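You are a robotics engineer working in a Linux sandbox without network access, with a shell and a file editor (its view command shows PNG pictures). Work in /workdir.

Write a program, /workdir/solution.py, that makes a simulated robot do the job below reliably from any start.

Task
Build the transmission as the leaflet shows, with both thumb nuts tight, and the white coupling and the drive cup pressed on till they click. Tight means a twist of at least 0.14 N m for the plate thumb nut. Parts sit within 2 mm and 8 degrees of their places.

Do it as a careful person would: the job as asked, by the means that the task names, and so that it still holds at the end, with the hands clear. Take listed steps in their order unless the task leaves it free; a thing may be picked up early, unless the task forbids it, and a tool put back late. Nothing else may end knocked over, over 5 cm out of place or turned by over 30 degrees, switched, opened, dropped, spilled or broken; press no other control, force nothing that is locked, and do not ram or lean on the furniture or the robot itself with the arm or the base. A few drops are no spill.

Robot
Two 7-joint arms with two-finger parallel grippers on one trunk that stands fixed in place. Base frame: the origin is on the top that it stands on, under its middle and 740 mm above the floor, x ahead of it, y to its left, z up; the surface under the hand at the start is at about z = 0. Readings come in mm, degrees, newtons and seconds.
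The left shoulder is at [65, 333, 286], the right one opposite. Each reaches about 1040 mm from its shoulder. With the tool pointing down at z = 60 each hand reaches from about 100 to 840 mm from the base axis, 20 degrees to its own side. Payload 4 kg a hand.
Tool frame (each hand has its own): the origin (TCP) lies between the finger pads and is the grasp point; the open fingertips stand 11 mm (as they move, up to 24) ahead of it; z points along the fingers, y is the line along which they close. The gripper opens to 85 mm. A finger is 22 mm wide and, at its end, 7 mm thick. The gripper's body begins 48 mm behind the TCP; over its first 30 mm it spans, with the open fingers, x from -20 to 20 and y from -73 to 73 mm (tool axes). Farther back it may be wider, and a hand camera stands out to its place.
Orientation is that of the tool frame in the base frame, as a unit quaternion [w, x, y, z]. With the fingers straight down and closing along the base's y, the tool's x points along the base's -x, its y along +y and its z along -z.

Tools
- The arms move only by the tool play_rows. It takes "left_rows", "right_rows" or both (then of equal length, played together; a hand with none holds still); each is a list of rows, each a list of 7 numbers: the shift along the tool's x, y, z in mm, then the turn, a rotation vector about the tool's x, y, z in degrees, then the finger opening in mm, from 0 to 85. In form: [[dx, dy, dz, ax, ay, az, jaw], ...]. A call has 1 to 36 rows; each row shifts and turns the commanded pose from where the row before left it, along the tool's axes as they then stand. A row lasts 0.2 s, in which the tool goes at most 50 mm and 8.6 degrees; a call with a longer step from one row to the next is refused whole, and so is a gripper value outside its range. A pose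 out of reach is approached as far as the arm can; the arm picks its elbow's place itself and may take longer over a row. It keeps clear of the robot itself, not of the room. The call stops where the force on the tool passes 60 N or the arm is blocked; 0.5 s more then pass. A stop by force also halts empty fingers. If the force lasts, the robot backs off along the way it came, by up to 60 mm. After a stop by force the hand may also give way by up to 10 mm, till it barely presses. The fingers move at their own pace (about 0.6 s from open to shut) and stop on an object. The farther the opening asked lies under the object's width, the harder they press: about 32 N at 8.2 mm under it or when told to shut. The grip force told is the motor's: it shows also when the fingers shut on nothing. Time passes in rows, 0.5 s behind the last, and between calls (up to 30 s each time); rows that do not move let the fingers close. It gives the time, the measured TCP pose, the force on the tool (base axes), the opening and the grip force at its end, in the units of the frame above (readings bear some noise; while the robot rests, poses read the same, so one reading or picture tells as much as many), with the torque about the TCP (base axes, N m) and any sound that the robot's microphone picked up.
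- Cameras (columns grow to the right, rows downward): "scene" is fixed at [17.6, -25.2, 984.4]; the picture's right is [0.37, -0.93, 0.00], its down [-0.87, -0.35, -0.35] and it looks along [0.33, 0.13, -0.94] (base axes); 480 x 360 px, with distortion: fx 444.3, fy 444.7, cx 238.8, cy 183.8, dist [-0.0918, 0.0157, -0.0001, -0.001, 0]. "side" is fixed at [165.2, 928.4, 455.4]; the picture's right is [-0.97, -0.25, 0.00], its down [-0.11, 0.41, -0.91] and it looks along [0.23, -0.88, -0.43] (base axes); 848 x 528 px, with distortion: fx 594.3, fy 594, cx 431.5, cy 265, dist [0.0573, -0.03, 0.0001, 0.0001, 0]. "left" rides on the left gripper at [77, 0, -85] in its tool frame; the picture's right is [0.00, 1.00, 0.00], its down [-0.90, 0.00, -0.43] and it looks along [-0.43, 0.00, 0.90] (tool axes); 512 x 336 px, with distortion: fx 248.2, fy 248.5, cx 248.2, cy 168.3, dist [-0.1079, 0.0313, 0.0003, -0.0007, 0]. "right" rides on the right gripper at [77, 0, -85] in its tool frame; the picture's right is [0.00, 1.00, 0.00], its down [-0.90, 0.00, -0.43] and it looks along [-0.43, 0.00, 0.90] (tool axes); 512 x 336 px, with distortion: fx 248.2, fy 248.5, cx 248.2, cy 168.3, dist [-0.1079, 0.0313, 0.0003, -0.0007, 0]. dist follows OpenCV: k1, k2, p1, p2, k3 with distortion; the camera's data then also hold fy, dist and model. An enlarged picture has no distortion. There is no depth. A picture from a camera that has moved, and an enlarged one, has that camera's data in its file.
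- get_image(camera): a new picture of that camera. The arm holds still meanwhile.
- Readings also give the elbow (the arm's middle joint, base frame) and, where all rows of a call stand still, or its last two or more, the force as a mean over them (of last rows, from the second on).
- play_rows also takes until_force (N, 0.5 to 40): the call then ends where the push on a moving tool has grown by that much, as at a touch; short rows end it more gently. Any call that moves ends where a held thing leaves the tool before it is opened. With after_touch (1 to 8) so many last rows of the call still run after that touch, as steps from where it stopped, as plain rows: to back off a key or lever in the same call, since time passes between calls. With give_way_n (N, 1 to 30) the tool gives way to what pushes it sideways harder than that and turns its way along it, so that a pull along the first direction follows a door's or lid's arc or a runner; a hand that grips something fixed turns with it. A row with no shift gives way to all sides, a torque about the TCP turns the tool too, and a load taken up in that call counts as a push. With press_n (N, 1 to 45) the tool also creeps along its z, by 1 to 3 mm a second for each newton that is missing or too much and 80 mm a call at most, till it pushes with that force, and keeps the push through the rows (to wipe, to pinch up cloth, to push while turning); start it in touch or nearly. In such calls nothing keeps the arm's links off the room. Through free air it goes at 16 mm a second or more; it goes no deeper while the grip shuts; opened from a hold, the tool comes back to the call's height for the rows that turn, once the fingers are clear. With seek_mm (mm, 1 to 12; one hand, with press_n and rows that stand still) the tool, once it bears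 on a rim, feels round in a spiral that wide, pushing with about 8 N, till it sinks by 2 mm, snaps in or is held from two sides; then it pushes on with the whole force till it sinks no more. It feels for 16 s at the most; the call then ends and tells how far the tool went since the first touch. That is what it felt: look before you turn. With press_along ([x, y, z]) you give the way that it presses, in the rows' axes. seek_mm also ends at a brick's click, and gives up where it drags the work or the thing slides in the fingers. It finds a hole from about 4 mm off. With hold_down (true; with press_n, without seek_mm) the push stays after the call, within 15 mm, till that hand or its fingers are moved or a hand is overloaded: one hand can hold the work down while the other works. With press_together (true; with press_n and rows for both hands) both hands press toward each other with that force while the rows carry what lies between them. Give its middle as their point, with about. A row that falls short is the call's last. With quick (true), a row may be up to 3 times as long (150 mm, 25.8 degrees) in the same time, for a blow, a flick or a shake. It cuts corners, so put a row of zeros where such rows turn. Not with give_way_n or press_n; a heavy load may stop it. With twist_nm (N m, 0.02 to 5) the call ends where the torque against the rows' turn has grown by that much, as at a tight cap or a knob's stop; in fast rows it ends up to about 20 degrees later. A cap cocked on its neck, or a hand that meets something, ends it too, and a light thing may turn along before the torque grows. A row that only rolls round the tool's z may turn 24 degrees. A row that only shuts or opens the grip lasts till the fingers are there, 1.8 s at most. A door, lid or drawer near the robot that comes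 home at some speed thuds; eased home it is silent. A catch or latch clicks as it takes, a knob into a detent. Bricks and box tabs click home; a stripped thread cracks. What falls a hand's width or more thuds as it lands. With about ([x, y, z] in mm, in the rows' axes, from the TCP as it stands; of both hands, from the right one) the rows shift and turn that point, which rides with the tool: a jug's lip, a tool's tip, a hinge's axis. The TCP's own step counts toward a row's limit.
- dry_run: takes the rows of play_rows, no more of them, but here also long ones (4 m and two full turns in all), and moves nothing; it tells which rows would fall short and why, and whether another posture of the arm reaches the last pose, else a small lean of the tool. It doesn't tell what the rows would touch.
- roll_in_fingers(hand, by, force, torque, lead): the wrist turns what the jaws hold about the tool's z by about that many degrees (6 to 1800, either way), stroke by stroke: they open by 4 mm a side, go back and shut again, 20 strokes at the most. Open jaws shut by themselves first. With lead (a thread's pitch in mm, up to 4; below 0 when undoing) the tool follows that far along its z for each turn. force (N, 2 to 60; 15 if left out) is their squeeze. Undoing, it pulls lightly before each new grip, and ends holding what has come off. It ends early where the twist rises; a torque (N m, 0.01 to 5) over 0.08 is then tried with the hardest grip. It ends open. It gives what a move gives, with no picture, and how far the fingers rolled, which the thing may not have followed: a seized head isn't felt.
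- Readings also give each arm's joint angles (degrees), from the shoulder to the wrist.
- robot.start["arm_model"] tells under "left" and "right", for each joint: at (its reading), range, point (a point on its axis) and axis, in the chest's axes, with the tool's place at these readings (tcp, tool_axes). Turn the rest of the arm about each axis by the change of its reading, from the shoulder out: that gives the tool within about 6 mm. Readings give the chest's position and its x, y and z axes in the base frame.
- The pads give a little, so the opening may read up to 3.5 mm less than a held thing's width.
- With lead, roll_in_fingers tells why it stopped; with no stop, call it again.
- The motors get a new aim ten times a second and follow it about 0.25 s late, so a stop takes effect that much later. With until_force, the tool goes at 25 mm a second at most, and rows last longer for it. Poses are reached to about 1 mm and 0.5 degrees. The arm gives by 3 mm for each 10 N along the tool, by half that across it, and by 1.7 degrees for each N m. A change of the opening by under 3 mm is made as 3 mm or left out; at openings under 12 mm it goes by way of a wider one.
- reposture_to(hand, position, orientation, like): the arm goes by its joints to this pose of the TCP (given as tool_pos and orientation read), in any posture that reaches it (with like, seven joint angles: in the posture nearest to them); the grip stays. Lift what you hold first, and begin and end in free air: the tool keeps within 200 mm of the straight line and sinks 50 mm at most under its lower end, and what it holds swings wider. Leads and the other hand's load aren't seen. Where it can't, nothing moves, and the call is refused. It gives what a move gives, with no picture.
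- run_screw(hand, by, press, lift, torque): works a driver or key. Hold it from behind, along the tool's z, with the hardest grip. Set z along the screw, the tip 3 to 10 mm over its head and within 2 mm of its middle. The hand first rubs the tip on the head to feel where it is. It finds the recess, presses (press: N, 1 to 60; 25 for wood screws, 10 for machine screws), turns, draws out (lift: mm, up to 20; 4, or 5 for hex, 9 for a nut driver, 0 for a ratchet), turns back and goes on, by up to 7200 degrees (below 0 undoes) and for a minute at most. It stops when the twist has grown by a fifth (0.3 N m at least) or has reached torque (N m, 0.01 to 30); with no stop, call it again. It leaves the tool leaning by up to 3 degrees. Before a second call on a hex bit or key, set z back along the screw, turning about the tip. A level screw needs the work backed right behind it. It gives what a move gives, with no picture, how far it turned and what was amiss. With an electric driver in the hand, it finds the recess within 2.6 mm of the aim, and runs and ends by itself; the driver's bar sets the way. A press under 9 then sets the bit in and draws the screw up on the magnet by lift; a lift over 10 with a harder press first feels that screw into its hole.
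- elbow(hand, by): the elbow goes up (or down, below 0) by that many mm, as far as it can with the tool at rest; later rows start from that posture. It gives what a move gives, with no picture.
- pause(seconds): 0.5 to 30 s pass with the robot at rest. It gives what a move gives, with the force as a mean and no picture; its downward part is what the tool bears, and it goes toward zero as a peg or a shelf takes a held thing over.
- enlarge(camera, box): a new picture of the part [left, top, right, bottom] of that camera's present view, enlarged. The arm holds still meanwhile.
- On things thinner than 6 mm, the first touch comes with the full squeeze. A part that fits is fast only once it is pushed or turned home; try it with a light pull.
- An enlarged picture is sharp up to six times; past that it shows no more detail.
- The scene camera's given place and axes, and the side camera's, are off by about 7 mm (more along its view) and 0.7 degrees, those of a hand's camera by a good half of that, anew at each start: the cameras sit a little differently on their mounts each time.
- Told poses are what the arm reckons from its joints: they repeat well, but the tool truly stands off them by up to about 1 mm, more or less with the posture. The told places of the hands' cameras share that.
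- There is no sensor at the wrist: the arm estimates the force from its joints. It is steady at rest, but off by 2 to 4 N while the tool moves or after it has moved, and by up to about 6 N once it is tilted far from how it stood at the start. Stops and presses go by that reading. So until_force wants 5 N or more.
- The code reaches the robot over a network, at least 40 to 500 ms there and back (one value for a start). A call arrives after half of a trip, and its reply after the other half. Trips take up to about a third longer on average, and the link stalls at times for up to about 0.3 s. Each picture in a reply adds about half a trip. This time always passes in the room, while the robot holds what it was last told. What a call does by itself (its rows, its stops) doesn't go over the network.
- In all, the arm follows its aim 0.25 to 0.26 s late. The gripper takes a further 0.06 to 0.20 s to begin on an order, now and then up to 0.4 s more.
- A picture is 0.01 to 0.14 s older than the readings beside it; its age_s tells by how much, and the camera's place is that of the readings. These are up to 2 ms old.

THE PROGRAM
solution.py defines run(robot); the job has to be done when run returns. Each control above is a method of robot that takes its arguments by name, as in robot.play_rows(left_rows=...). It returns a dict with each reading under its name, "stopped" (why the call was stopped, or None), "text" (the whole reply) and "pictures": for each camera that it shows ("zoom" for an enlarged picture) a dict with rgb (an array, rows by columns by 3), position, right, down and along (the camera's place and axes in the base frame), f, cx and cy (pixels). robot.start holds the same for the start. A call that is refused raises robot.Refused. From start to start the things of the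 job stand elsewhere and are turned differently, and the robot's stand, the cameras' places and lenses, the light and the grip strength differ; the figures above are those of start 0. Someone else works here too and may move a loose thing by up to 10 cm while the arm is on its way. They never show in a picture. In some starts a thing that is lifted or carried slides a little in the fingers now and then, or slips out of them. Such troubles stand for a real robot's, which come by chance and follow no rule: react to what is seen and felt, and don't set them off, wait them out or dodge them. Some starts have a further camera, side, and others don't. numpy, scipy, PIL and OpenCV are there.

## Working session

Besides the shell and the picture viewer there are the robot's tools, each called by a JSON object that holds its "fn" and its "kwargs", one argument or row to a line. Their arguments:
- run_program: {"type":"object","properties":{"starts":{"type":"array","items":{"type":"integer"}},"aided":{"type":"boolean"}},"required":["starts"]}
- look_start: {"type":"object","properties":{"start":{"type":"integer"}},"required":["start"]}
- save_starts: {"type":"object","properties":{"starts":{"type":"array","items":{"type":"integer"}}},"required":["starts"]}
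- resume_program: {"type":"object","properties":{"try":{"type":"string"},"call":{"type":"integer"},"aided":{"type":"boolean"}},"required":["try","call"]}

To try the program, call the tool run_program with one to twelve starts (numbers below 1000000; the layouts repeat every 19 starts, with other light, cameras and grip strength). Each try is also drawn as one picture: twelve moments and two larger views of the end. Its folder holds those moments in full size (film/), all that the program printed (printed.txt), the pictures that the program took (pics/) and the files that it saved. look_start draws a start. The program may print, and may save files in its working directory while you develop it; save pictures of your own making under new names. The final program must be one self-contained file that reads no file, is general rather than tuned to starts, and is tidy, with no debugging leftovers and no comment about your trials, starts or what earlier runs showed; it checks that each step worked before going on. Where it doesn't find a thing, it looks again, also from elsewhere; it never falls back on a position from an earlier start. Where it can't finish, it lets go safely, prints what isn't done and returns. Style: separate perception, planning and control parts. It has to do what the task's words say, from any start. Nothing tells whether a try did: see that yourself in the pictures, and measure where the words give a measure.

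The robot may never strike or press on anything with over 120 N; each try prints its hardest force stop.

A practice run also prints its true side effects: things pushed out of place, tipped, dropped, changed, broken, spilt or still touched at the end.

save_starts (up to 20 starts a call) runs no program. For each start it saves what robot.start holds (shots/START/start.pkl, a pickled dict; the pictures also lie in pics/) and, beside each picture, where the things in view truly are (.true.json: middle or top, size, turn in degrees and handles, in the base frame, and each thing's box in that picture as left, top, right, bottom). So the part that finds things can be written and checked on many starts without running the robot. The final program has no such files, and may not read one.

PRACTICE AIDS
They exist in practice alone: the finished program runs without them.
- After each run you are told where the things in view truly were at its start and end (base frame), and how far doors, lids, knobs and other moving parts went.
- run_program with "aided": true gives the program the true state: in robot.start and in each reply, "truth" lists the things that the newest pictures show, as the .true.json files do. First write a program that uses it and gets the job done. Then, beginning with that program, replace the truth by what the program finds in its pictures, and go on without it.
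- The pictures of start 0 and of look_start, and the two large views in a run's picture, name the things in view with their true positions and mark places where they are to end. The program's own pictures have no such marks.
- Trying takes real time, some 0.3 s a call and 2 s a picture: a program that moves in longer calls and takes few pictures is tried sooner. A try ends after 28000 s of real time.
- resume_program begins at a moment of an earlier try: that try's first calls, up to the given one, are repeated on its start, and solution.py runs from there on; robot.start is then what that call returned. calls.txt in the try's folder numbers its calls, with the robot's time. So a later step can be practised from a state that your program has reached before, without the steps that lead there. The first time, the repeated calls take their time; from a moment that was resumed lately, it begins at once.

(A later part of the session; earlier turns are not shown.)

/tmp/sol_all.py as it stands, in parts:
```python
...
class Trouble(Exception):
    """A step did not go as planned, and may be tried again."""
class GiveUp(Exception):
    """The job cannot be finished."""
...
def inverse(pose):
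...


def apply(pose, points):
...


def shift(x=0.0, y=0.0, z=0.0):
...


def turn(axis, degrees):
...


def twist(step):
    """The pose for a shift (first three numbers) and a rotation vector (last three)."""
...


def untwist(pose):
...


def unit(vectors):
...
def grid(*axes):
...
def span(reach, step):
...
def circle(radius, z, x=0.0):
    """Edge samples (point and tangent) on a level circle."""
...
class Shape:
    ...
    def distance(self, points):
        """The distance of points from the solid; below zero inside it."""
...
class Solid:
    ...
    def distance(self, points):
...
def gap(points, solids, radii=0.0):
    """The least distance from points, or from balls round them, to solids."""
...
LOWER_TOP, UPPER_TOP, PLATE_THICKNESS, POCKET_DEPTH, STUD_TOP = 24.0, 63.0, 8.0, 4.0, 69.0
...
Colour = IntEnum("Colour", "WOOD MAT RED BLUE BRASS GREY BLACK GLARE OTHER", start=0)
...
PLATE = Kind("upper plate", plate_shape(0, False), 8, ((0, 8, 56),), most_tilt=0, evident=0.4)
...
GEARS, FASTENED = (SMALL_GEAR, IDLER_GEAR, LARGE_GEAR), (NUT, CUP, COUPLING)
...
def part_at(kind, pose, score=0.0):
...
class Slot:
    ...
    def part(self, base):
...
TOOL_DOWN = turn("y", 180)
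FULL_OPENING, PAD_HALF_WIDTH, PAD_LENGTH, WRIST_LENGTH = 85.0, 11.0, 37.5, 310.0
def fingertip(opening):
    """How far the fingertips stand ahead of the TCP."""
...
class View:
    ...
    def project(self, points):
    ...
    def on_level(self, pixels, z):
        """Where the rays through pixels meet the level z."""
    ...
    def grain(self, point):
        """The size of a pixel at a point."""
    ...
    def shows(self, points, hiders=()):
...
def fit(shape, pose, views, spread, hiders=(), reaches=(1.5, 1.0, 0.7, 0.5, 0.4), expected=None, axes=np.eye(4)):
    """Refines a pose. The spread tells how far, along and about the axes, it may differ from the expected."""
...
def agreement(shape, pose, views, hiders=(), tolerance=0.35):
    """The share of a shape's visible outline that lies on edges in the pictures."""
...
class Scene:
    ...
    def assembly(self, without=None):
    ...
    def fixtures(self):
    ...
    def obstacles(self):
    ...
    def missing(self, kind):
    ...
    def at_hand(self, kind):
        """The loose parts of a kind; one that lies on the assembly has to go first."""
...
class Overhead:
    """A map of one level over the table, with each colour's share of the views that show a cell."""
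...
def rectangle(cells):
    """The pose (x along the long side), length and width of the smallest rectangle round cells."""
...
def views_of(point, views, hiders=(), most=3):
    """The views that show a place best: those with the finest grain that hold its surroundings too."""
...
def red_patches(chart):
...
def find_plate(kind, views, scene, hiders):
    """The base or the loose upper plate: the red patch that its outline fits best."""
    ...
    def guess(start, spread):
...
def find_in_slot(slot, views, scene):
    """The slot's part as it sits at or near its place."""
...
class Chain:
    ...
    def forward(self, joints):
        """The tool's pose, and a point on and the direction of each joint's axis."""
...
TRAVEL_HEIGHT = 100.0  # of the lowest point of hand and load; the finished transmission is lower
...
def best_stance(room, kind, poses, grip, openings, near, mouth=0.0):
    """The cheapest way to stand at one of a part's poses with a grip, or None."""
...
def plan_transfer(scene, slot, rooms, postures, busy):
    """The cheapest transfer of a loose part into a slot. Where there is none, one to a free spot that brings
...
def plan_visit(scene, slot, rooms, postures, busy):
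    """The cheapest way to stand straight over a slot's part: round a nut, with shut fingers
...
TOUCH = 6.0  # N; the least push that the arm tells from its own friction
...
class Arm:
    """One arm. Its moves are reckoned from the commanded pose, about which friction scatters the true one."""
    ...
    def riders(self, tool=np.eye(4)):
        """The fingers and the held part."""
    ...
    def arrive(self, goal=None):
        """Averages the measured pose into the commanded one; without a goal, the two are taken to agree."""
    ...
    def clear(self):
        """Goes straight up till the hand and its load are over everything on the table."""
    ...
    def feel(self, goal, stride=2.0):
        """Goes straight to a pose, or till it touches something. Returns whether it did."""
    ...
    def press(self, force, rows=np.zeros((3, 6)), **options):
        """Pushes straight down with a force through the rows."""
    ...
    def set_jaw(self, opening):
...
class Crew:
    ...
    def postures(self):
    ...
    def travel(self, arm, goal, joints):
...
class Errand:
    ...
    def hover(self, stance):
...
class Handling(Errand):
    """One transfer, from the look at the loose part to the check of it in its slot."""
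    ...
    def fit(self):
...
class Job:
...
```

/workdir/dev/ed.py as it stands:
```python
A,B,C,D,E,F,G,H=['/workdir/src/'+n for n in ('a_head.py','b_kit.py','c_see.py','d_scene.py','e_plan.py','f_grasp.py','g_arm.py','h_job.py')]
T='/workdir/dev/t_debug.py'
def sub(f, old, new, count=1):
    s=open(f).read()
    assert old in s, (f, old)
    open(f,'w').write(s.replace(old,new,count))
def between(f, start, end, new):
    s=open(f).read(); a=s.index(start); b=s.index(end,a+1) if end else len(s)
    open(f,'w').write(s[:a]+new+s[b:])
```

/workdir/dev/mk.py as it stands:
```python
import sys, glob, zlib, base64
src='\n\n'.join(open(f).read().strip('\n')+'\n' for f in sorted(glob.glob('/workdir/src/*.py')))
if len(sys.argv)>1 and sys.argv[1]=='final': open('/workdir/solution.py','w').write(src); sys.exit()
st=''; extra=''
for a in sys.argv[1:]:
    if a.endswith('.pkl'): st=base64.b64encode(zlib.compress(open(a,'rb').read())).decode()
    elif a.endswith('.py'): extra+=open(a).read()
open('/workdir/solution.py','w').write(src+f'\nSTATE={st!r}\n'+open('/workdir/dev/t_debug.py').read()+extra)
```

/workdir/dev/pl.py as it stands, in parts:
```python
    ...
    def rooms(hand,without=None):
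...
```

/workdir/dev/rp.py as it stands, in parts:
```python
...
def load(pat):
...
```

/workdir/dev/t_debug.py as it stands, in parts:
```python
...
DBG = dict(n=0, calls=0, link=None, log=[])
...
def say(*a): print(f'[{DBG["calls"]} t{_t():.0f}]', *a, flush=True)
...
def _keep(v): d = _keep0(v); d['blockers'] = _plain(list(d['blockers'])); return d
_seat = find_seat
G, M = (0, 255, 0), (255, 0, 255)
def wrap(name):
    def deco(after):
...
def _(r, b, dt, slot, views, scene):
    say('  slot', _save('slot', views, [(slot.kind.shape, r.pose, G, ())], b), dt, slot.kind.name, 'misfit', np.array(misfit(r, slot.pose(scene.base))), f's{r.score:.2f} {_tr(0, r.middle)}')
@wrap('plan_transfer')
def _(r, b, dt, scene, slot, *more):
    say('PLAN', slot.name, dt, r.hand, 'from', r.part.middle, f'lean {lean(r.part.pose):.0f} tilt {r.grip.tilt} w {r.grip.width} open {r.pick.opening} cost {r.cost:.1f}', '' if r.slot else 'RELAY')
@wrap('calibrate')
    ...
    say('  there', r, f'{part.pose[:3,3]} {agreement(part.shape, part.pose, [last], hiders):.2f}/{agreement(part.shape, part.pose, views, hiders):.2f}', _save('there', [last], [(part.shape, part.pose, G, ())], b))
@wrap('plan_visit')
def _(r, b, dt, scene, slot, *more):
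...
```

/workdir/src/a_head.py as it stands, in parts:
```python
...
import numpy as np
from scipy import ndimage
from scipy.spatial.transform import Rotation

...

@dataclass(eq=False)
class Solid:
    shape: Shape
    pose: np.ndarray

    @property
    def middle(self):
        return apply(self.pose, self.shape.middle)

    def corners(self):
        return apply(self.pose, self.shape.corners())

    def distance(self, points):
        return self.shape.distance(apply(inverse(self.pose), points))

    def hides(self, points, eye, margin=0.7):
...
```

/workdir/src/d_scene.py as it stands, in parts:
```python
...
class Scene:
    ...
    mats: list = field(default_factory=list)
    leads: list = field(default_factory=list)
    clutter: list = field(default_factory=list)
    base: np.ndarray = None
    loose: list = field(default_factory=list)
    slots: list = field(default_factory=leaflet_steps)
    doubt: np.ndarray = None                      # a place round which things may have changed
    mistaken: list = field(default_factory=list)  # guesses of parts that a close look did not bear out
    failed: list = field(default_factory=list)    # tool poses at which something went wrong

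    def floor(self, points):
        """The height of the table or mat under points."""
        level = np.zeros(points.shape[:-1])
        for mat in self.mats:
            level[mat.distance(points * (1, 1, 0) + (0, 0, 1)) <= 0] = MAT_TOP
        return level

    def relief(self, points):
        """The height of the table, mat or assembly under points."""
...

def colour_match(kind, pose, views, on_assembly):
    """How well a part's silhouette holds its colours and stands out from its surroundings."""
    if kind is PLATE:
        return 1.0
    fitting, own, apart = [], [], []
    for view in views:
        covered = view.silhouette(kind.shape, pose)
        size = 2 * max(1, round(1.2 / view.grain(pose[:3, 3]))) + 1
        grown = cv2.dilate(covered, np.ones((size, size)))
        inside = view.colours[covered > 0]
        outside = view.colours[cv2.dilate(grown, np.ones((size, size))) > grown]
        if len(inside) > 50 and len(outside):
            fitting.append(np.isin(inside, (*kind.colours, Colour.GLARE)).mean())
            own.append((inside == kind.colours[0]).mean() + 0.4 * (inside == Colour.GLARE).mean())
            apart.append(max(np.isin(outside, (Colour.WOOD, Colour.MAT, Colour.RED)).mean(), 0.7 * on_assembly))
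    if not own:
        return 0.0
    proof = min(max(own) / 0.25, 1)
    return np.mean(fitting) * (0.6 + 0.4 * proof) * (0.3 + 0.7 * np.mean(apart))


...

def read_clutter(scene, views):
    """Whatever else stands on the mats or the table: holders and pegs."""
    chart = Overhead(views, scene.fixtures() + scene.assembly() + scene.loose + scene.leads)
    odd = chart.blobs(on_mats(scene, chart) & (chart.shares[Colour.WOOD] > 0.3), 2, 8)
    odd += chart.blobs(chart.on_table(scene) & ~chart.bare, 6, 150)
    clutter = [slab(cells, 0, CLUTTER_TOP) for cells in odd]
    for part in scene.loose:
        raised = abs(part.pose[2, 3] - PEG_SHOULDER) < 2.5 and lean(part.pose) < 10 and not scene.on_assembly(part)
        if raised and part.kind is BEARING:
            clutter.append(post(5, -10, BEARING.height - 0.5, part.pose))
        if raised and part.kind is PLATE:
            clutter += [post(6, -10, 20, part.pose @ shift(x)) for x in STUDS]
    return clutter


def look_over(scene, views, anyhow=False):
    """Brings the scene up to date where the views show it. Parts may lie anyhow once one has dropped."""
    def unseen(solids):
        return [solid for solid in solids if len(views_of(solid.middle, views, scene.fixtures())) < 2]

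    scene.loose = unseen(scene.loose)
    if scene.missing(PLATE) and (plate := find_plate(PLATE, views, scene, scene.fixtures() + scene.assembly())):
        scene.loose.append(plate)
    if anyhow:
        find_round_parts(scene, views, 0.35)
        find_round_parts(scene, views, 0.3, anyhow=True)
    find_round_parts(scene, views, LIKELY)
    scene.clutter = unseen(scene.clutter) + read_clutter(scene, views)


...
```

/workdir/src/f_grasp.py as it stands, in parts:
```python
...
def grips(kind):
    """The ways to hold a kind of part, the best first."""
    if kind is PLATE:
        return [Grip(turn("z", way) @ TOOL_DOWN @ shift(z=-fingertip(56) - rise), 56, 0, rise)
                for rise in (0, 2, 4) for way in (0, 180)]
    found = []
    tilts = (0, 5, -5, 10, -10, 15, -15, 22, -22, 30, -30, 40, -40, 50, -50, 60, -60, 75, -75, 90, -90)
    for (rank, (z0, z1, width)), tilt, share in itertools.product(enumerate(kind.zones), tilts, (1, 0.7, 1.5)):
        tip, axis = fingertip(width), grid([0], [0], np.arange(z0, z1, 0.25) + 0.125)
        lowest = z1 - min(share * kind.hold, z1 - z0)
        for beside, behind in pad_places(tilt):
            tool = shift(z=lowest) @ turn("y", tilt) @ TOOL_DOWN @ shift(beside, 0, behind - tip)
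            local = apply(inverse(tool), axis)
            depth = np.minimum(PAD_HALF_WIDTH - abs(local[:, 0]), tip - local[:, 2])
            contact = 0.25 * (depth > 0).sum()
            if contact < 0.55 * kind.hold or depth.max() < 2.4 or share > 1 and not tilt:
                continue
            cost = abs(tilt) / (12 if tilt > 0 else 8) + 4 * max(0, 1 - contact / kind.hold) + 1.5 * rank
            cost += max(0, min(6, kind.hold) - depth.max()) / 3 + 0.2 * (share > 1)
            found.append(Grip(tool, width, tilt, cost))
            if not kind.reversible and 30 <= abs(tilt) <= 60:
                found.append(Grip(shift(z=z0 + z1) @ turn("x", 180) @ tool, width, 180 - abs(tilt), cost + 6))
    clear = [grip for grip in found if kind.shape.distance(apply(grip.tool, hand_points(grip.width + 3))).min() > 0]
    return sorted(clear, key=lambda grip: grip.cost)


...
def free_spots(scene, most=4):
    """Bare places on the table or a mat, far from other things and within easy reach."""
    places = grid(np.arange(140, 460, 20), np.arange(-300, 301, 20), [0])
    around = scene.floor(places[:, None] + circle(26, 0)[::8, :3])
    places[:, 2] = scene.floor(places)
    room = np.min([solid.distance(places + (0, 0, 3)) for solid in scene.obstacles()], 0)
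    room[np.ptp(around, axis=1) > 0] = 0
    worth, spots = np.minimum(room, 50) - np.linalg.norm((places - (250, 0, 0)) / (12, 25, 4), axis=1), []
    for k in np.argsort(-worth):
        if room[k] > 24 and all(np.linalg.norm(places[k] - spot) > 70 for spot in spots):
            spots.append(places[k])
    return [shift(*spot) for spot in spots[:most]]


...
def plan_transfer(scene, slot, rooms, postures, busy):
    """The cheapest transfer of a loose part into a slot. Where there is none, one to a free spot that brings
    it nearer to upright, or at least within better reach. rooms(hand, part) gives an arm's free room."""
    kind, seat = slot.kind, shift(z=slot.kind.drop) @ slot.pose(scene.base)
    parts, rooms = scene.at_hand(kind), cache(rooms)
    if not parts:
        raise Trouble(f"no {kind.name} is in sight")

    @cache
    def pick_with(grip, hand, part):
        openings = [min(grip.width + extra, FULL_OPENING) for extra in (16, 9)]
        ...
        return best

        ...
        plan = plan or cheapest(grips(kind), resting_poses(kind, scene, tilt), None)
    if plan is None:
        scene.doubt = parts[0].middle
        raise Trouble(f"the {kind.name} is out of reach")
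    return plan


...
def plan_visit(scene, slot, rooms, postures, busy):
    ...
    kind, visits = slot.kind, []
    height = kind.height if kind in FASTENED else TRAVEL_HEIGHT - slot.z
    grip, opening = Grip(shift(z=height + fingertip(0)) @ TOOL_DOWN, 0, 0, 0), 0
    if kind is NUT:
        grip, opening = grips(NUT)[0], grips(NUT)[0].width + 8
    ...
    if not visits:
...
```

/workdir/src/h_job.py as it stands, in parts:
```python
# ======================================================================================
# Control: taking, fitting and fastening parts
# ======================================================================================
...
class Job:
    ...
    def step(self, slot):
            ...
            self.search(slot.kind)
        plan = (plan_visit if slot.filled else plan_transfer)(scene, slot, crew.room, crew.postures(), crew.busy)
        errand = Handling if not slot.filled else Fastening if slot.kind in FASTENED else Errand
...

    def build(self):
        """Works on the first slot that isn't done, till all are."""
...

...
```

```bash
cd /workdir/dev; python3 - <<'E'
from ed import *
sub(A,'from scipy import ndimage\n','from scipy import ndimage, optimize\n')
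sub(D,'''def colour_match(kind, pose''','''def red_evidence(view, scene, place):
    """A map of the distance from red in a view, and the rays to the red near a place that the base's isn't."""
    red = view.colours == Colour.RED
    spots = view.on_level(np.argwhere(red[::9, ::9])[:, ::-1] * 9, LOWER_TOP - PLATE_THICKNESS / 2)
    lower = Solid(PLATE.shape, scene.base @ shift(z=LOWER_TOP - PLATE_THICKNESS))
    spots = spots[(lower.distance(spots) > 6) & (np.linalg.norm((spots - place)[:, :2], axis=1) < 140)]
    distances = cv2.distanceTransform(np.uint8(~red), cv2.DIST_L2, 3) * view.grain(place)
    return distances, unit(spots[view.shows(spots, scene.fixtures())] - view.eye)


def cover_red(start, views, evidence):
    """The plate's pose near a start in which it lies on red in all views, and covers what red is unexplained."""
    face, middle = grid(span(80, 16), (-22, 22), [PLATE_THICKNESS / 2]), PLATE.shape.middle

    def residuals(step):
        pose, found = start @ twist(step), []
        for view, (distances, rays) in zip(views, evidence):
            eye, ways = apply(inverse(pose), view.eye), rays @ pose[:3, :3]
            hits = eye + ways * (middle[2] - eye[2]) / ways[:, 2:]
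            pixels = view.project(apply(pose, face))
            found += [ndimage.map_coordinates(distances, pixels.T[::-1], order=1),
                      np.maximum(PLATE.shape.distance(hits), 0) / 3]
        return np.concatenate(found)

    solution = optimize.least_squares(lambda step: residuals(step - 100), np.full(6, 100.0), diff_step=0.005,
                                      loss="soft_l1", max_nfev=30)
    return start @ twist(solution.x - 100)


def seek_fallen_plate(views, scene):
    """Poses of the upper plate as it may lie askew on other things."""
    hiders = scene.fixtures() + scene.assembly()
    for level in (15, 45, 75):
        for cells in red_patches(Overhead(views, scene.fixtures(), level)):
            rough, place = shift(z=level) @ rectangle(cells)[0], cells.mean(0)
            chosen = [view for view in views if view.shows(cells[::20]).mean() > 0.2]
            evidence = [red_evidence(view, scene, place) for view in chosen]
            if sum(len(rays) for _, rays in evidence) < 30:
                continue
            pose = cover_red(rough, chosen, evidence)
            for flip in (0, 180):
                found = fit(PLATE.shape, pose @ turn("z", flip), chosen, (9, 9, 9, 9, 5, 5), hiders, (5, 4, 3, 2, 1.5, 1))
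                yield part_at(PLATE, found, agreement(PLATE.shape, found, chosen, hiders, 1))


def colour_match(kind, pose''')
sub(D,'''    if scene.missing(PLATE) and (plate := find_plate(PLATE, views, scene, scene.fixtures() + scene.assembly())):
        scene.loose.append(plate)
    if anyhow:
''','''    if scene.missing(PLATE):
        plate = find_plate(PLATE, views, scene, scene.fixtures() + scene.assembly())
        if anyhow and not (plate and plate.score > 0.7):
            plate = max(filter(None, (plate, *seek_fallen_plate(views, scene))), key=lambda p: p.score, default=None)
        scene.loose += [plate] if plate and plate.score > 0.3 else []
    if anyhow:
        find_in_empty_slots(scene, views)
''')
sub(D,'''def read_clutter(''','''def find_in_empty_slots(scene, views):
    """Adds missing parts that seem to have dropped into an empty slot of their kind."""
    for slot in scene.slots:
        seat = slot.part(scene.base)
        refuted = any(guess.kind is slot.kind and seat.distance(guess.middle) < 2 for guess in scene.mistaken)
        if scene.missing(slot.kind) and not (slot.filled or refuted) and (chosen := views_of(seat.middle, views)):
            found = find_in_slot(slot, chosen, scene)
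            found.unsure = True
            scene.loose += [found] * bool(found.score > slot.kind.evident)


def read_clutter(''')
E
cat > t_drop.py <<'E'

# ---- forced drops (practice only) ----
import random
DROP = dict(rng=None, left=None, rate=RATE, kinds=KINDS, done={})
_take = Handling.take
def take(self, pose):
    if DROP['rng'] is None: DROP['rng'] = random.Random(int(DBG['start']['pictures']['scene']['rgb'].sum()) + SEED if 'scene' in DBG['start']['pictures'] else SEED)
    r = DROP['rng']; key = self.slot.name if self.slot else None
    DROP['left'] = None
    if key and key not in DROP['done']:
        DROP['done'][key] = 1
        if r.random() < DROP['kinds'].get(self.kind.name, DROP['rate']): DROP['left'] = r.choice(WHEN)
    return _take(self, pose)
Handling.take = take
def _drop(arm):
    DROP['left'] = None; j = arm.jaw
    say('FORCED DROP', arm.load.kind.name, arm.riders(arm.pose)[1].middle)
    arm.set_jaw(arm.opening + 4); arm.set_jaw(j); arm.arrive()
    raise Trouble('forced drop')
_go, _sw = Arm.go, Arm.swing
def _due(arm):
    if arm.load is None or DROP['left'] is None: return False
    DROP['left'] -= 1
    return DROP['left'] < 0
def go(self, goal, stride=40.0):
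    if _due(self):
        _go(self, self.aim @ twist(DROP['rng'].uniform(0.2, 1) * untwist(inverse(self.aim) @ goal)), stride); _drop(self)
    return _go(self, goal, stride)
def swing(self, goal, joints):
    if _due(self):
        q = self.joints + DROP['rng'].uniform(0.3, 1) * (joints - self.joints); _sw(self, self.chain.forward(q)[0], q); _drop(self)
    return _sw(self, goal, joints)
Arm.go, Arm.swing = go, swing
E
cat > /tmp/cfg.py <<'E'

RATE, SEED, WHEN = 0.0, 1, (3, 4, 4, 4, 5)
KINDS = {'upper plate': 1.0}
E
cd ..; python3 dev/mk.py runs/017_start47/state0296.pkl /tmp/cfg.py dev/t_drop.py 2>&1 | tail -1; grep -n "PLAN upper plate" runs/017_*/printed.txt | cut -c1-80
```

```text
FileNotFoundError: [Errno 2] No such file or directory: 'runs/017_start47/state0296.pkl'
runs/017_start39/printed.txt:86:[320 t494] PLAN upper plate 0.1s left from [ 397
runs/017_start41/printed.txt:104:[428 t715] PLAN upper plate 0.1s right from [ 3
runs/017_start41/printed.txt:110:[457 t753] PLAN upper plate 0.1s right from [ 3
runs/017_start42/printed.txt:99:[342 t614] PLAN upper plate 0.1s left from [ 347
runs/017_start43/printed.txt:104:[357 t635] PLAN upper plate 0.1s left from [ 39
runs/017_start45/printed.txt:84:[306 t497] PLAN upper plate 0.2s right from [ 34
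runs/017_start46/printed.txt:92:[344 t630] PLAN upper plate 0.2s right from [ 34
runs/017_start46/printed.txt:98:[374 t677] PLAN upper plate 0.1s right from [ 34
runs/017_start47/printed.txt:85:[312 t465] PLAN upper plate 0.1s right from [ 40
runs/017_start48/printed.txt:85:[314 t575] PLAN upper plate 0.1s left from [ 394
runs/017_start49/printed.txt:104:[349 t612] PLAN upper plate 0.1s right from [ 3
runs/017_start50/printed.txt:99:[341 t605] PLAN upper plate 0.1s right from [ 33
runs/017_start51/printed.txt:98:[370 t831] PLAN upper plate 0.1s left from [ 397
runs/017_start52/printed.txt:99:[337 t588] PLAN upper plate 0.1s right from [ 39
```

```bash
cd /workdir/dev; python3 - <<'E'
from ed import *
sub(D,'''[ndimage.map_coordinates(distances, pixels.T[::-1], order=1),''','''[ndimage.map_coordinates(distances, pixels.T[::-1], float, order=1),''')
between(D,'    solution = optimize.least_squares','\n\ndef seek_fallen_plate','''    return start @ twist(optimize.least_squares(residuals, np.zeros(6), x_scale=10, loss="soft_l1", max_nfev=30).x)
''')
E
cat > /tmp/cfg.py <<'E'

RATE, SEED, WHEN = 0.0, 1, (3,)
KINDS = {'upper plate': 1.0}
E
cd ..; python3 dev/mk.py runs/017_start47/state0312.pkl /tmp/cfg.py dev/t_drop.py; python3 -c "import ast;ast.parse(open('solution.py').read())"; sed -n 312,313p runs/017_start47/calls.txt | cut -c1-200; grep -E "^(32[0-9]|33[0-9]) " runs/017_start47/log.txt | cut -c1-150
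```

```text
312 465.2 s enlarge
313 467.2 s play_rows
321 t481.9 play_rows right [ 0.08 -0.03  9.5   0.04  0.04  0.04] 72.0 {'until_force': 6.0} -> [ 399.8 -236.2   34.9] F[-0.6 -0.8 -0.5] M[ 0.32 -0.13  
322 t483.1 play_rows right [0. 0. 0. 0. 0. 0.] 47.0 {} -> [ 399.7 -236.2   34.9] F[-1.1 -0.4  0.1] M[ 0.19 -0.19  0.23] w56.0 {}
323 t484.3 play_rows right [ -0.01  -0.   -12.    -0.    -0.     0.  ] 47.0 {} -> [ 400.4 -236.4   46.9] F[ 0.8  0.2 -2. ] M[0.14 0.03 0.06] w56.0 {}
324 t485.9 play_rows right [ -0.06   0.01 -72.97   0.     0.     0.  ] 47.0 {} -> [ 400.1 -236.8  119.8] F[ 1.2 -1.  -1.9] M[ 0.24  0.05 -0.09] w56.0 
326 t489.7 reposture_to right   {} -> [231.   -0.  119.6] F[-0.1  0.1 -1.3] M[0.06 0.03 0.06] w56.0 {}
328 t491.9 reposture_to right   {} -> [451.2   0.  119.7] F[-0.3 -1.4 -1.9] M[ 0.37 -0.08  0.06] w56.0 {}
330 t493.9 play_rows right [   2.86 -110.23   -0.02   -0.18    0.03   -0.03] 47.0 {} -> [340.1  -0.1 119.9] F[ 0.9 -0.3 -2.8] M[ 0.19 -0.08 -0.03] w56
331 t494.8 play_rows right [-0.05  0.19  7.27  0.03 -0.   -0.03] 47.0 {} -> [340.2  -1.2 112.7] F[-0.9 -0.7 -1.7] M[ 0.3  -0.24  0.1 ] w56.0 {}
334 t496.6 play_rows right [ 0.22  0.21 12.04  0.03 -0.01 -0.02] 47.0 {} -> [340.8  -0.6 100.6] F[-0.8 -0.9 -0.2] M[ 0.21 -0.17 -0.04] w56.0 {}
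335 t500.4 play_rows right [ 0.08 -0.04 29.29  0.02 -0.   -0.02] 47.0 {'until_force': 6.0} -> [340.9   0.1  75.1] F[-1.6  0.6 -1.6] M[ 0.08 -0.28 -0.0
336 t501.6 play_rows right [0. 0. 0. 0. 0. 0.] 64.0 {} -> [340.9   0.2  75.3] F[-1.7  0.4  0.3] M[ 0.13 -0.31 -0.13] w63.7 {}
337 t502.8 play_rows right [ -0.     0.12 -43.1   -0.    -0.    -0.  ] 64.0 {} -> [341.3  -0.  118.3] F[-0.2 -0.3 -1.2] M[ 0.1  -0.11  0.01] w63.7 {}
338 t503.9 play_rows right [-1.57 44.64 -1.62  0.18 -0.05 -0.09] 64.0 {} -> [386.1  -0.9 119.6] F[-1.5  0.3 -1.1] M[ 0.02 -0.1   0.04] w63.7 {}
```

```bash
cd /workdir; cat > /tmp/cfg.py <<'E'

RATE, SEED, WHEN = 0.0, 2, (4,)
KINDS = {'upper plate': 1.0}
E
cat > /tmp/stop.py <<'E'

_step2 = Job.step
def step2(self, slot):
    if slot.name == STOP: raise GiveUp('test over')
    return _step2(self, slot)
Job.step = step2
STOP = 'upper motor bearing'
E
python3 dev/mk.py runs/017_start47/state0312.pkl /tmp/cfg.py dev/t_drop.py /tmp/stop.py; python3 -c "
import random
r=random.Random(2); r.random(); r.choice((4,)); print(r.uniform(.2,1))"
```

```text
0.2732678299240589
```

{"fn": "resume_program", "kwargs": {
  "try": "017_start47",
  "call": 312,
  "aided": true
}}

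```text
start 47: the program ran to its end; ended at 958 s after 263 calls; force stops 0; side effects: none; picture: runs/018_start47/film.png
truly, at the start (base frame, mm): transmission base middle [341.0, 0.0, 35.0], turned -89.0 degrees; sealed bearing middle [280.0, 287.0, 18.0], turned -88.0 degrees; sealed bearing middle [281.0, 231.0, 18.0], turned -88.0 degrees; sealed bearing middle [283.0, 175.0, 18.0], turned -88.0 degrees; sealed bearing middle [228.0, 285.0, 18.0], turned -88.0 degrees; sealed bearing middle [229.0, 229.0, 18.0], turned -88.0 degrees; sealed bearing middle [231.0, 173.0, 18.0], turned -88.0 degrees; small gear middle [212.0, 140.0, 18.0], turned 92.0 degrees; idler gear middle [198.0, -75.0, 24.0], turned -56.0 degrees; large gear middle [241.0, 41.0, 28.0], turned 102.0 degrees; pillar sleeve middle [261.0, 326.0, 23.0], turned 87.0 degrees; pillar sleeve middle [316.0, 176.0, 23.0], turned 92.0 degrees; upper plate middle [399.0, -236.0, 19.0], turned -88.0 degrees; plate thumb nut middle [447.0, -32.0, 7.0], turned 72.0 degrees; plate thumb nut middle [137.0, -159.0, 7.0], turned 123.0 degrees; motor coupling middle [82.0, -214.0, 8.0], turned -8.0 degrees
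truly, at the end (base frame, mm): transmission base middle [341.0, 0.0, 35.0], turned -89.0 degrees; sealed bearing middle [280.0, 287.0, 18.0], turned -88.0 degrees; sealed bearing middle [342.0, -29.0, 24.0], turned -104.0 degrees; sealed bearing middle [283.0, 175.0, 18.0], turned -88.0 degrees; sealed bearing middle [340.0, 11.0, 24.0], turned -104.0 degrees; sealed bearing middle [340.0, 39.0, 24.0], turned -104.0 degrees; sealed bearing middle [231.0, 173.0, 18.0], turned -88.0 degrees; small gear middle [341.0, 39.0, 46.0], turned 71.0 degrees; idler gear middle [340.0, 11.0, 42.0], turned -71.0 degrees; large gear middle [342.0, -29.0, 46.0], turned 87.0 degrees; pillar sleeve middle [342.0, -74.0, 40.0], turned 27.0 degrees; pillar sleeve middle [339.0, 73.0, 40.0], turned 77.0 degrees; upper plate middle [417.0, -2.0, 11.0], turned -90.0 degrees; plate thumb nut middle [447.0, -32.0, 7.0], turned 72.0 degrees; plate thumb nut middle [137.0, -159.0, 7.0], turned 123.0 degrees; motor coupling middle [82.0, -214.0, 8.0], turned -8.0 degrees
                                                                                                                                                                                                                                                                                                                                                                                                                                                                                                                                                                                                                                                                                                                                                                                                                                                                                                                                                                                                                                                                                                                                                                                                                                                                                                                                                                                      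                                                                                                                                                                                                                                                                                                                                                                                                                                                                                                                                                                                                                                                                                                                                                                                    
TROUBLES 16 ['334:upper plate:forced drop', '350:upper plate:the upper plate is out of reach', '366:upper plate:the upper plate is out of reach', '382:upper plate:the upper plate is out of reach', '398:upper plate:the upper plate is out of reach', '414:upper plate:the upper plate is out of reach', '430:upper plate:the upper plate is out of reach', '446:upper plate:the upper plate is out of reach'] cpu 145
```

```bash
cd /workdir; head -14 runs/018_start47/printed.txt | cut -c1-220; ls runs/018_start47/film | tail -3; python3 - <<'E'
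import cv2,glob
f=sorted(glob.glob('/workdir/runs/018_start47/film/*'))
print(f[-4:])
im=cv2.imread('/workdir/runs/018_start47/film.png'); print(im.shape)
cv2.imwrite('/tmp/a.png',im[-im.shape[0]*2//5:])
E
```

```text
[312 t465] PLAN upper plate 0.2s right from [ 400.61 -236.28   19.18] lean 0 tilt 0 w 56 open 72 cost 1.0 
[317 t478]   again upper plate d001 0.2s [ 400.4  -235.98   15.01] lean 0.1 hd -87.6 moved [-0.21  0.3  -0.17] s0.86 truth[upper plate d[1.4  0.02 0.01] tilt0]
[320 t480]   there True [ 400.39 -235.97   15.01] 0.82/0.86 d002
[325 t486]   hand d003 0.3s foot [ 0.09 -0.12 19.89] change [ 0.15 -0.12  0.07] [-0.11 -0.01  0.07] s0.79
[329 t492]   base d004 0.3s [341.78   0.25   0.48] lean 0.2 hd -88.9 moved [0.08 0.1  0.03] s0.79
[330 t494] FORCED DROP upper plate [421.76   0.95 104.35]
upper plate: forced drop
[350 t519]   base d005 0.2s [341.42   0.12  -0.3 ] lean 0.2 hd -88.6 moved [-0.36 -0.13 -0.78] s0.76
[350 t519]   slot d006 0.3s bearing misfit [4.83 1.22 0.28] s0.07 
[350 t519]   slot d007 0.2s bearing misfit [0.89 2.02 0.56] s0.10 
[350 t519]   slot d008 0.2s bearing misfit [5.25 2.46 2.19] s0.10 
[350 t519]   slot d009 0.1s thumb nut misfit [ 4.54 -0.91  3.67] s0.09 
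[350 t519]   slot d010 0.1s thumb nut misfit [4.59 0.44 2.19] s0.08 
[350 t519]   over d011 8.5s 12 views; missing [] new upper plate [418.  -1.  11.] L15 s0.92 T;
09_594s.png
10_838s.png
11_958s.png
['/workdir/runs/018_start47/film/08_476s.png', '/workdir/runs/018_start47/film/09_594s.png', '/workdir/runs/018_start47/film/10_838s.png', '/workdir/runs/018_start47/film/11_958s.png']
(1000, 1280, 3)
```

View /tmp/a.png

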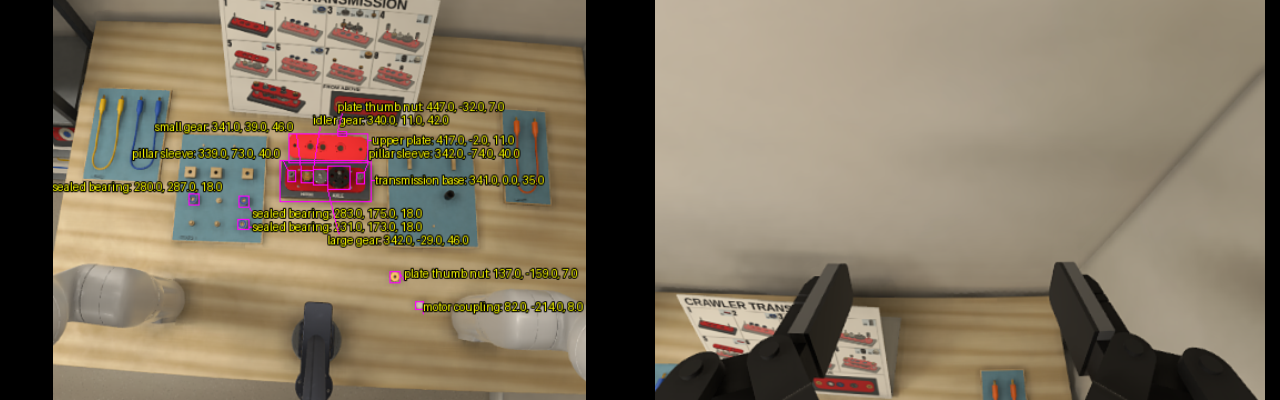

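```bash
cd /workdir/dev; python3 - <<'E'
from ed import *
sub(F,'''        return [Grip(turn("z", way) @ TOOL_DOWN @ shift(z=-fingertip(56) - rise), 56, 0, rise)
                for rise in (0, 2, 4) for way in (0, 180)]''','''        return [Grip(shift(x) @ turn("z", way) @ TOOL_DOWN @ shift(z=-fingertip(56) - rise), 56, 0, rise + abs(x) / 5)
                for x in (0, 30, -30) for rise in (0, 2, 4) for way in (0, 180)]''')
sub(F,'''    """The cheapest transfer of a loose part into a slot. Where there is none, one to a free spot that brings
    it nearer to upright, or at least within better reach. rooms(hand, part) gives an arm's free room."""''',
'''    """The cheapest transfer of a loose part into a slot. Where there is none, one to a free spot that brings
    it nearer to upright or within better reach, or else None. rooms(hand, part) gives an arm's free room."""''')
sub(F,'''    if plan is None:
        scene.doubt = parts[0].middle
        raise Trouble(f"the {kind.name} is out of reach")
    return plan
''','''    return plan
''')
sub(F,'''@dataclass(eq=False)
class Visit:
    """Which hand goes to a slot's part, and how it meets it."""
    hand: str
    grip: Grip
    place: Stance
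    slot: Slot
''','''@dataclass(eq=False)
class Visit:
    """Which hand goes to a part, and how it meets it: to one in a slot, or to a loose one that it draws some way."""
    hand: str
    grip: Grip
    place: Stance
    slot: Slot = None
    way: np.ndarray = None


def fingertips_on(height, tilt=0):
    """The shut fingers, standing on something of a height."""
    corner = PAD_HALF_WIDTH * math.sin(math.radians(tilt))
    return Grip(shift(z=height + corner) @ turn("y", tilt) @ TOOL_DOWN @ shift(z=-fingertip(0)), 0, tilt, 0)
''')
sub(F,'''    height = kind.height if kind in FASTENED else TRAVEL_HEIGHT - slot.z
    grip, opening = Grip(shift(z=height + fingertip(0)) @ TOOL_DOWN, 0, 0, 0), 0
''','''    grip, opening = fingertips_on(kind.height if kind in FASTENED else TRAVEL_HEIGHT - slot.z), 0
''')
open(F,'a').write('''

def plan_drag(scene, part, rooms, postures):
    """How to draw a part that can't be gripped toward free room, under the shut fingertips."""
    rims = apply(part.pose, part.shape.edges[::3, :3])
    others = [solid for solid in scene.obstacles() if solid is not part]

    def worth(way):
        room = sum(min(gap(rims + share * way, [solid]), 20) for solid in others for share in (0.4, 1))
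        return room - np.linalg.norm(part.middle + way - HANDY) / 10

    ways = sorted(circle(DRAG, 0)[::6, :3], key=worth, reverse=True)[:5]
    for way, ahead, tilt, hand in itertools.product(ways, (0, 4, 8), (0, 25), postures):
        spot = part.middle + ahead * unit(way)
        column = spot + grid(span(6, 3), span(6, 3), span(30, 1))
        grip = fingertips_on(column[part.distance(column) < 1, 2].max(initial=spot[2]) - spot[2], tilt)
        room, poses = rooms(hand, part), [shift(*spot) @ turn("z", angle) for angle in range(0, 360, 15)]
        place = best_stance(room, part.kind, poses, grip, [0], postures[hand])
        if place and best_stance(room, part.kind, [shift(*way) @ place.part], grip, [0], place.joints):
            return Visit(hand, grip, place, way=way)
    raise Trouble(f"the {part.kind.name} is out of reach")
''')
sub(F,'''@dataclass(eq=False)
class Grip:''','''HANDY = (250, 0, 0)  # the place that both hands reach best
DRAG = 24.0          # how far a part is drawn at a time


@dataclass(eq=False)
class Grip:''')
sub(F,'(places - (250, 0, 0))','(places - HANDY)')
sub(H,'''# ======================================================================================
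# The job''','''class Dragging(Errand):
    """Draws a loose part away from what keeps the fingers from gripping it."""

    def carry_out(self):
        arm, plan = self.arm, self.plan
        tool = plan.place.part @ plan.grip.tool
        arm.set_jaw(0)
        self.crew.travel(arm, self.hover(plan.place), plan.place.joints)
        try:
            arm.go(shift(z=10) @ tool, 15)
            if arm.feel(shift(z=-6) @ tool):
                arm.press(TOUCH, [np.r_[plan.way @ tool[:3, :3] / 12, 0, 0, 0]] * 12)
        finally:
            arm.clear()


# ======================================================================================
# The job''')
between(H,'''        plan = (plan_visit if slot.filled''','''    def build''','''        if slot.filled:
            plan = plan_visit(scene, slot, crew.room, crew.postures(), crew.busy)
            (Fastening if slot.kind in FASTENED else Errand)(crew, plan).carry_out()
        elif plan := plan_transfer(scene, slot, crew.room, crew.postures(), crew.busy):
            Handling(crew, plan).carry_out()
        else:
            self.free(scene.at_hand(slot.kind)[0])

    def free(self, part):
        """Has a part that can't be gripped looked at again; if that has been done, draws it aside first."""
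        crew, scene = self.crew, self.scene
        scene.doubt, again = part.middle, any(part.distance(place) < 0 for place in scene.awkward)
        scene.awkward += [part.middle, part.middle]
        if not again:
            raise Trouble(f"the {part.kind.name} can't be gripped where it seems to lie")
        Dragging(crew, plan_drag(scene, part, crew.room, crew.postures())).carry_out()

''')
sub(H,'''        scene.doubt, again = part.middle, any(part.distance(place) < 0 for place in scene.awkward)
        scene.awkward += [part.middle, part.middle]
''','''        scene.doubt, again = part.middle, any(part.distance(place) < DRAG for place in scene.awkward)
        scene.awkward.append(part.middle)
''')
sub(D,'''    failed: list = field(default_factory=list)    # tool poses at which something went wrong
''','''    failed: list = field(default_factory=list)    # tool poses at which something went wrong
    awkward: list = field(default_factory=list)   # places at which a part could not be gripped
''')
sub(T,'''    say('PLAN', slot.name, dt, r.hand,''','''    if r is None: return say('NO PLAN', slot.name, dt)
    say('PLAN', slot.name, dt, r.hand,''')
sub(T,'''@wrap('plan_visit')''','''@wrap('plan_drag')
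def _(r, b, dt, scene, part, *more):
    say('DRAG', part.kind.name, dt, r.hand, part.middle, r.way, r.grip.tilt)
@wrap('plan_visit')''')
sub(T,'''    say('  slot', _save''','''    if found_quiet(): return
    say('  slot', _save''')
sub(T,'''_seat = find_seat
''','''_seat = find_seat
def found_quiet(): return sys._getframe(3).f_code.co_name == 'find_in_empty_slots'
''')
E
cd ..; ls runs/018_start47/state*; python3 dev/mk.py runs/018_start47/state0350.pkl /tmp/stop.py
```

```text
runs/018_start47/state0312.pkl
runs/018_start47/state0334.pkl
runs/018_start47/state0350.pkl
runs/018_start47/state0366.pkl
runs/018_start47/state0382.pkl
runs/018_start47/state0398.pkl
runs/018_start47/state0414.pkl
runs/018_start47/state0430.pkl
runs/018_start47/state0446.pkl
runs/018_start47/state0462.pkl
runs/018_start47/state0478.pkl
runs/018_start47/state0494.pkl
runs/018_start47/state0510.pkl
runs/018_start47/state0526.pkl
runs/018_start47/state0542.pkl
runs/018_start47/state0558.pkl
```

{"fn": "resume_program", "kwargs": {
  "try": "018_start47",
  "call": 350,
  "aided": true
}}

```text
start 47: the program ran to its end; ended at 676 s after 85 calls; force stops 0; side effects: none; picture: runs/019_start47/film.png
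truly, at the start (base frame, mm): transmission base middle [341.0, 0.0, 35.0], turned -89.0 degrees; sealed bearing middle [280.0, 287.0, 18.0], turned -88.0 degrees; sealed bearing middle [281.0, 231.0, 18.0], turned -88.0 degrees; sealed bearing middle [283.0, 175.0, 18.0], turned -88.0 degrees; sealed bearing middle [228.0, 285.0, 18.0], turned -88.0 degrees; sealed bearing middle [229.0, 229.0, 18.0], turned -88.0 degrees; sealed bearing middle [231.0, 173.0, 18.0], turned -88.0 degrees; small gear middle [212.0, 140.0, 18.0], turned 92.0 degrees; idler gear middle [198.0, -75.0, 24.0], turned -56.0 degrees; large gear middle [241.0, 41.0, 28.0], turned 102.0 degrees; pillar sleeve middle [261.0, 326.0, 23.0], turned 87.0 degrees; pillar sleeve middle [316.0, 176.0, 23.0], turned 92.0 degrees; upper plate middle [399.0, -236.0, 19.0], turned -88.0 degrees; plate thumb nut middle [447.0, -32.0, 7.0], turned 72.0 degrees; plate thumb nut middle [137.0, -159.0, 7.0], turned 123.0 degrees; motor coupling middle [82.0, -214.0, 8.0], turned -8.0 degrees
truly, at the end (base frame, mm): transmission base middle [341.0, 0.0, 35.0], turned -89.0 degrees; sealed bearing middle [280.0, 287.0, 18.0], turned -88.0 degrees; sealed bearing middle [283.0, 175.0, 18.0], turned -88.0 degrees; sealed bearing middle [340.0, 39.0, 24.0], turned -104.0 degrees; sealed bearing middle [231.0, 173.0, 18.0], turned -88.0 degrees; small gear middle [341.0, 39.0, 46.0], turned 71.0 degrees; idler gear middle [340.0, 11.0, 42.0], turned -71.0 degrees; large gear middle [342.0, -29.0, 46.0], turned 87.0 degrees; pillar sleeve middle [342.0, -74.0, 40.0], turned 27.0 degrees; pillar sleeve middle [339.0, 73.0, 40.0], turned 77.0 degrees; upper plate middle [340.0, 0.0, 59.0], turned -89.0 degrees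; plate thumb nut middle [447.0, -31.0, 7.0], turned 71.0 degrees; plate thumb nut middle [137.0, -159.0, 7.0], turned 123.0 degrees; motor coupling middle [82.0, -214.0, 8.0], turned -8.0 degrees; drive cup middle [321.0, -275.0, 18.0], turned -88.0 degrees
                                                                                                                                                                                                                                                                                                                                                                                                                                                                                                                                                                                                                                                                                                                                                                                                                                                                                                                                                                                                                                                                                                                                                                                                                                                                                                                                                                                                                                                                                                                                                                                                                                                                                                                                                                                                                                                                                                                                                                                                                                                                                                                                                                                                                             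                                                                                                                                                                                                                                                                         
TROUBLES 1 ["366:upper plate:the upper plate can't be gripped where it seems to lie"] cpu 43
```

```bash
cd /workdir; head -24 runs/019_start47/printed.txt | cut -c1-200; grep press_n runs/019_start47/log.txt | cut -c1-200
```

```text
[366 t540]   base d001 0.3s [341.55   0.19  -0.35] lean 0.2 hd -88.5 moved [ 0.13  0.07 -0.05] s0.76
[366 t540]   over d002 8.7s 12 views; missing [] new 
[366 t540] NO PLAN upper plate 0.2s
upper plate: the upper plate can't be gripped where it seems to lie
[382 t571]   base d003 0.2s [341.42   0.02  -0.39] lean 0.2 hd -88.6 moved [-0.13 -0.16 -0.04] s0.77
[382 t571]   over d004 8.6s 12 views; missing [] new 
[382 t571] NO PLAN upper plate 0.2s
[382 t571] DRAG upper plate 0.5s left [418.39  -1.27  11.15] [14.11 19.42  0.  ] 0
[405 t617]   base d005 0.3s [341.41  -1.34  -0.05] lean 0.3 hd -88.5 moved [-0.   -1.36  0.34] s0.79
[405 t617]   over d006 18.1s 12 views; missing ['thumb nut'] new upper plate [428.  14.   8.] L0 s0.79 T;
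[405 t617] PLAN upper plate 0.2s left from [427.77  13.61   7.84] lean 0 tilt 0 w 56 open 72 cost 6.3 
[410 t641]   again upper plate d007 0.2s [428.57  12.36   7.  ] lean 0.8 hd -91.3 moved [ 0.8  -1.19  3.16] s0.56 truth[upper plate d[ 0.57 -1.58 -2.  ] tilt7]
[413 t644]   there True [428.73  12.53   8.3 ] 0.68/0.67 d008
[418 t650]   hand d009 0.3s foot [ 0.24  0.16 23.82] change [ 0.36  0.16 -0.03] [-0.23 -1.16  0.26] s0.71
[422 t653]   base d010 0.4s [341.26  -1.51  -0.06] lean 0.0 hd -88.6 moved [-0.16 -0.18 -0.01] s0.78
[426 t656]   hand d011 0.3s foot [ 0.33  0.16 23.96] change [0.09 0.   0.14] [-0.27  0.18  0.03] s0.70
[426 t656]   seat d012 vs base [-0.01 -0.05 -0.01] alone [0.01 0.05 0.01]
[428 t662]   touch upper plate over 0.3 [0.12 0.2 ] F [ 1.7  1.3 -0.9]
[434 t667]   base d013 0.3s [341.16  -0.82  -0.33] lean 0.1 hd -88.6 moved [-0.1   0.69 -0.27] s0.82
[434 t667]   slot d014 0.2s upper plate misfit [ 0.48 -0.25  0.23] s0.83 truth[upper plate d[ 1.14 -1.27 -0.58] tilt0]
Giving up test over
Not done: upper motor bearing, upper idler bearing, upper axle bearing, thumb nut at the motor end, thumb nut at the axle end, drive cup, coupling
                                                                                                                                                                                                        
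TROUBLES 1 ["366:upper plate:the upper plate can't be gripped where it seems to lie"] cpu 43
388 t595.5 play_rows left [ -3.75 -23.7    0.     0.     0.     0.  ] 0.0 {'press_n': 6.0} -> [432.5  16.9  41.8] F[-0.9 -2.3  5.8] M[-0.05  0.01 -0.03] w0.0 {}
```

```bash
cd /workdir; cat > /tmp/cfg.py <<'E'

RATE, SEED, WHEN = 0.25, 3, (1, 2, 2, 3, 3, 4, 4, 5)
KINDS = {'upper plate': 0.6, 'bearing': 0.15}
E
python3 dev/mk.py /tmp/cfg.py dev/t_drop.py; python3 -c "import ast;ast.parse(open('solution.py').read())"
```

```text
(no output)
```

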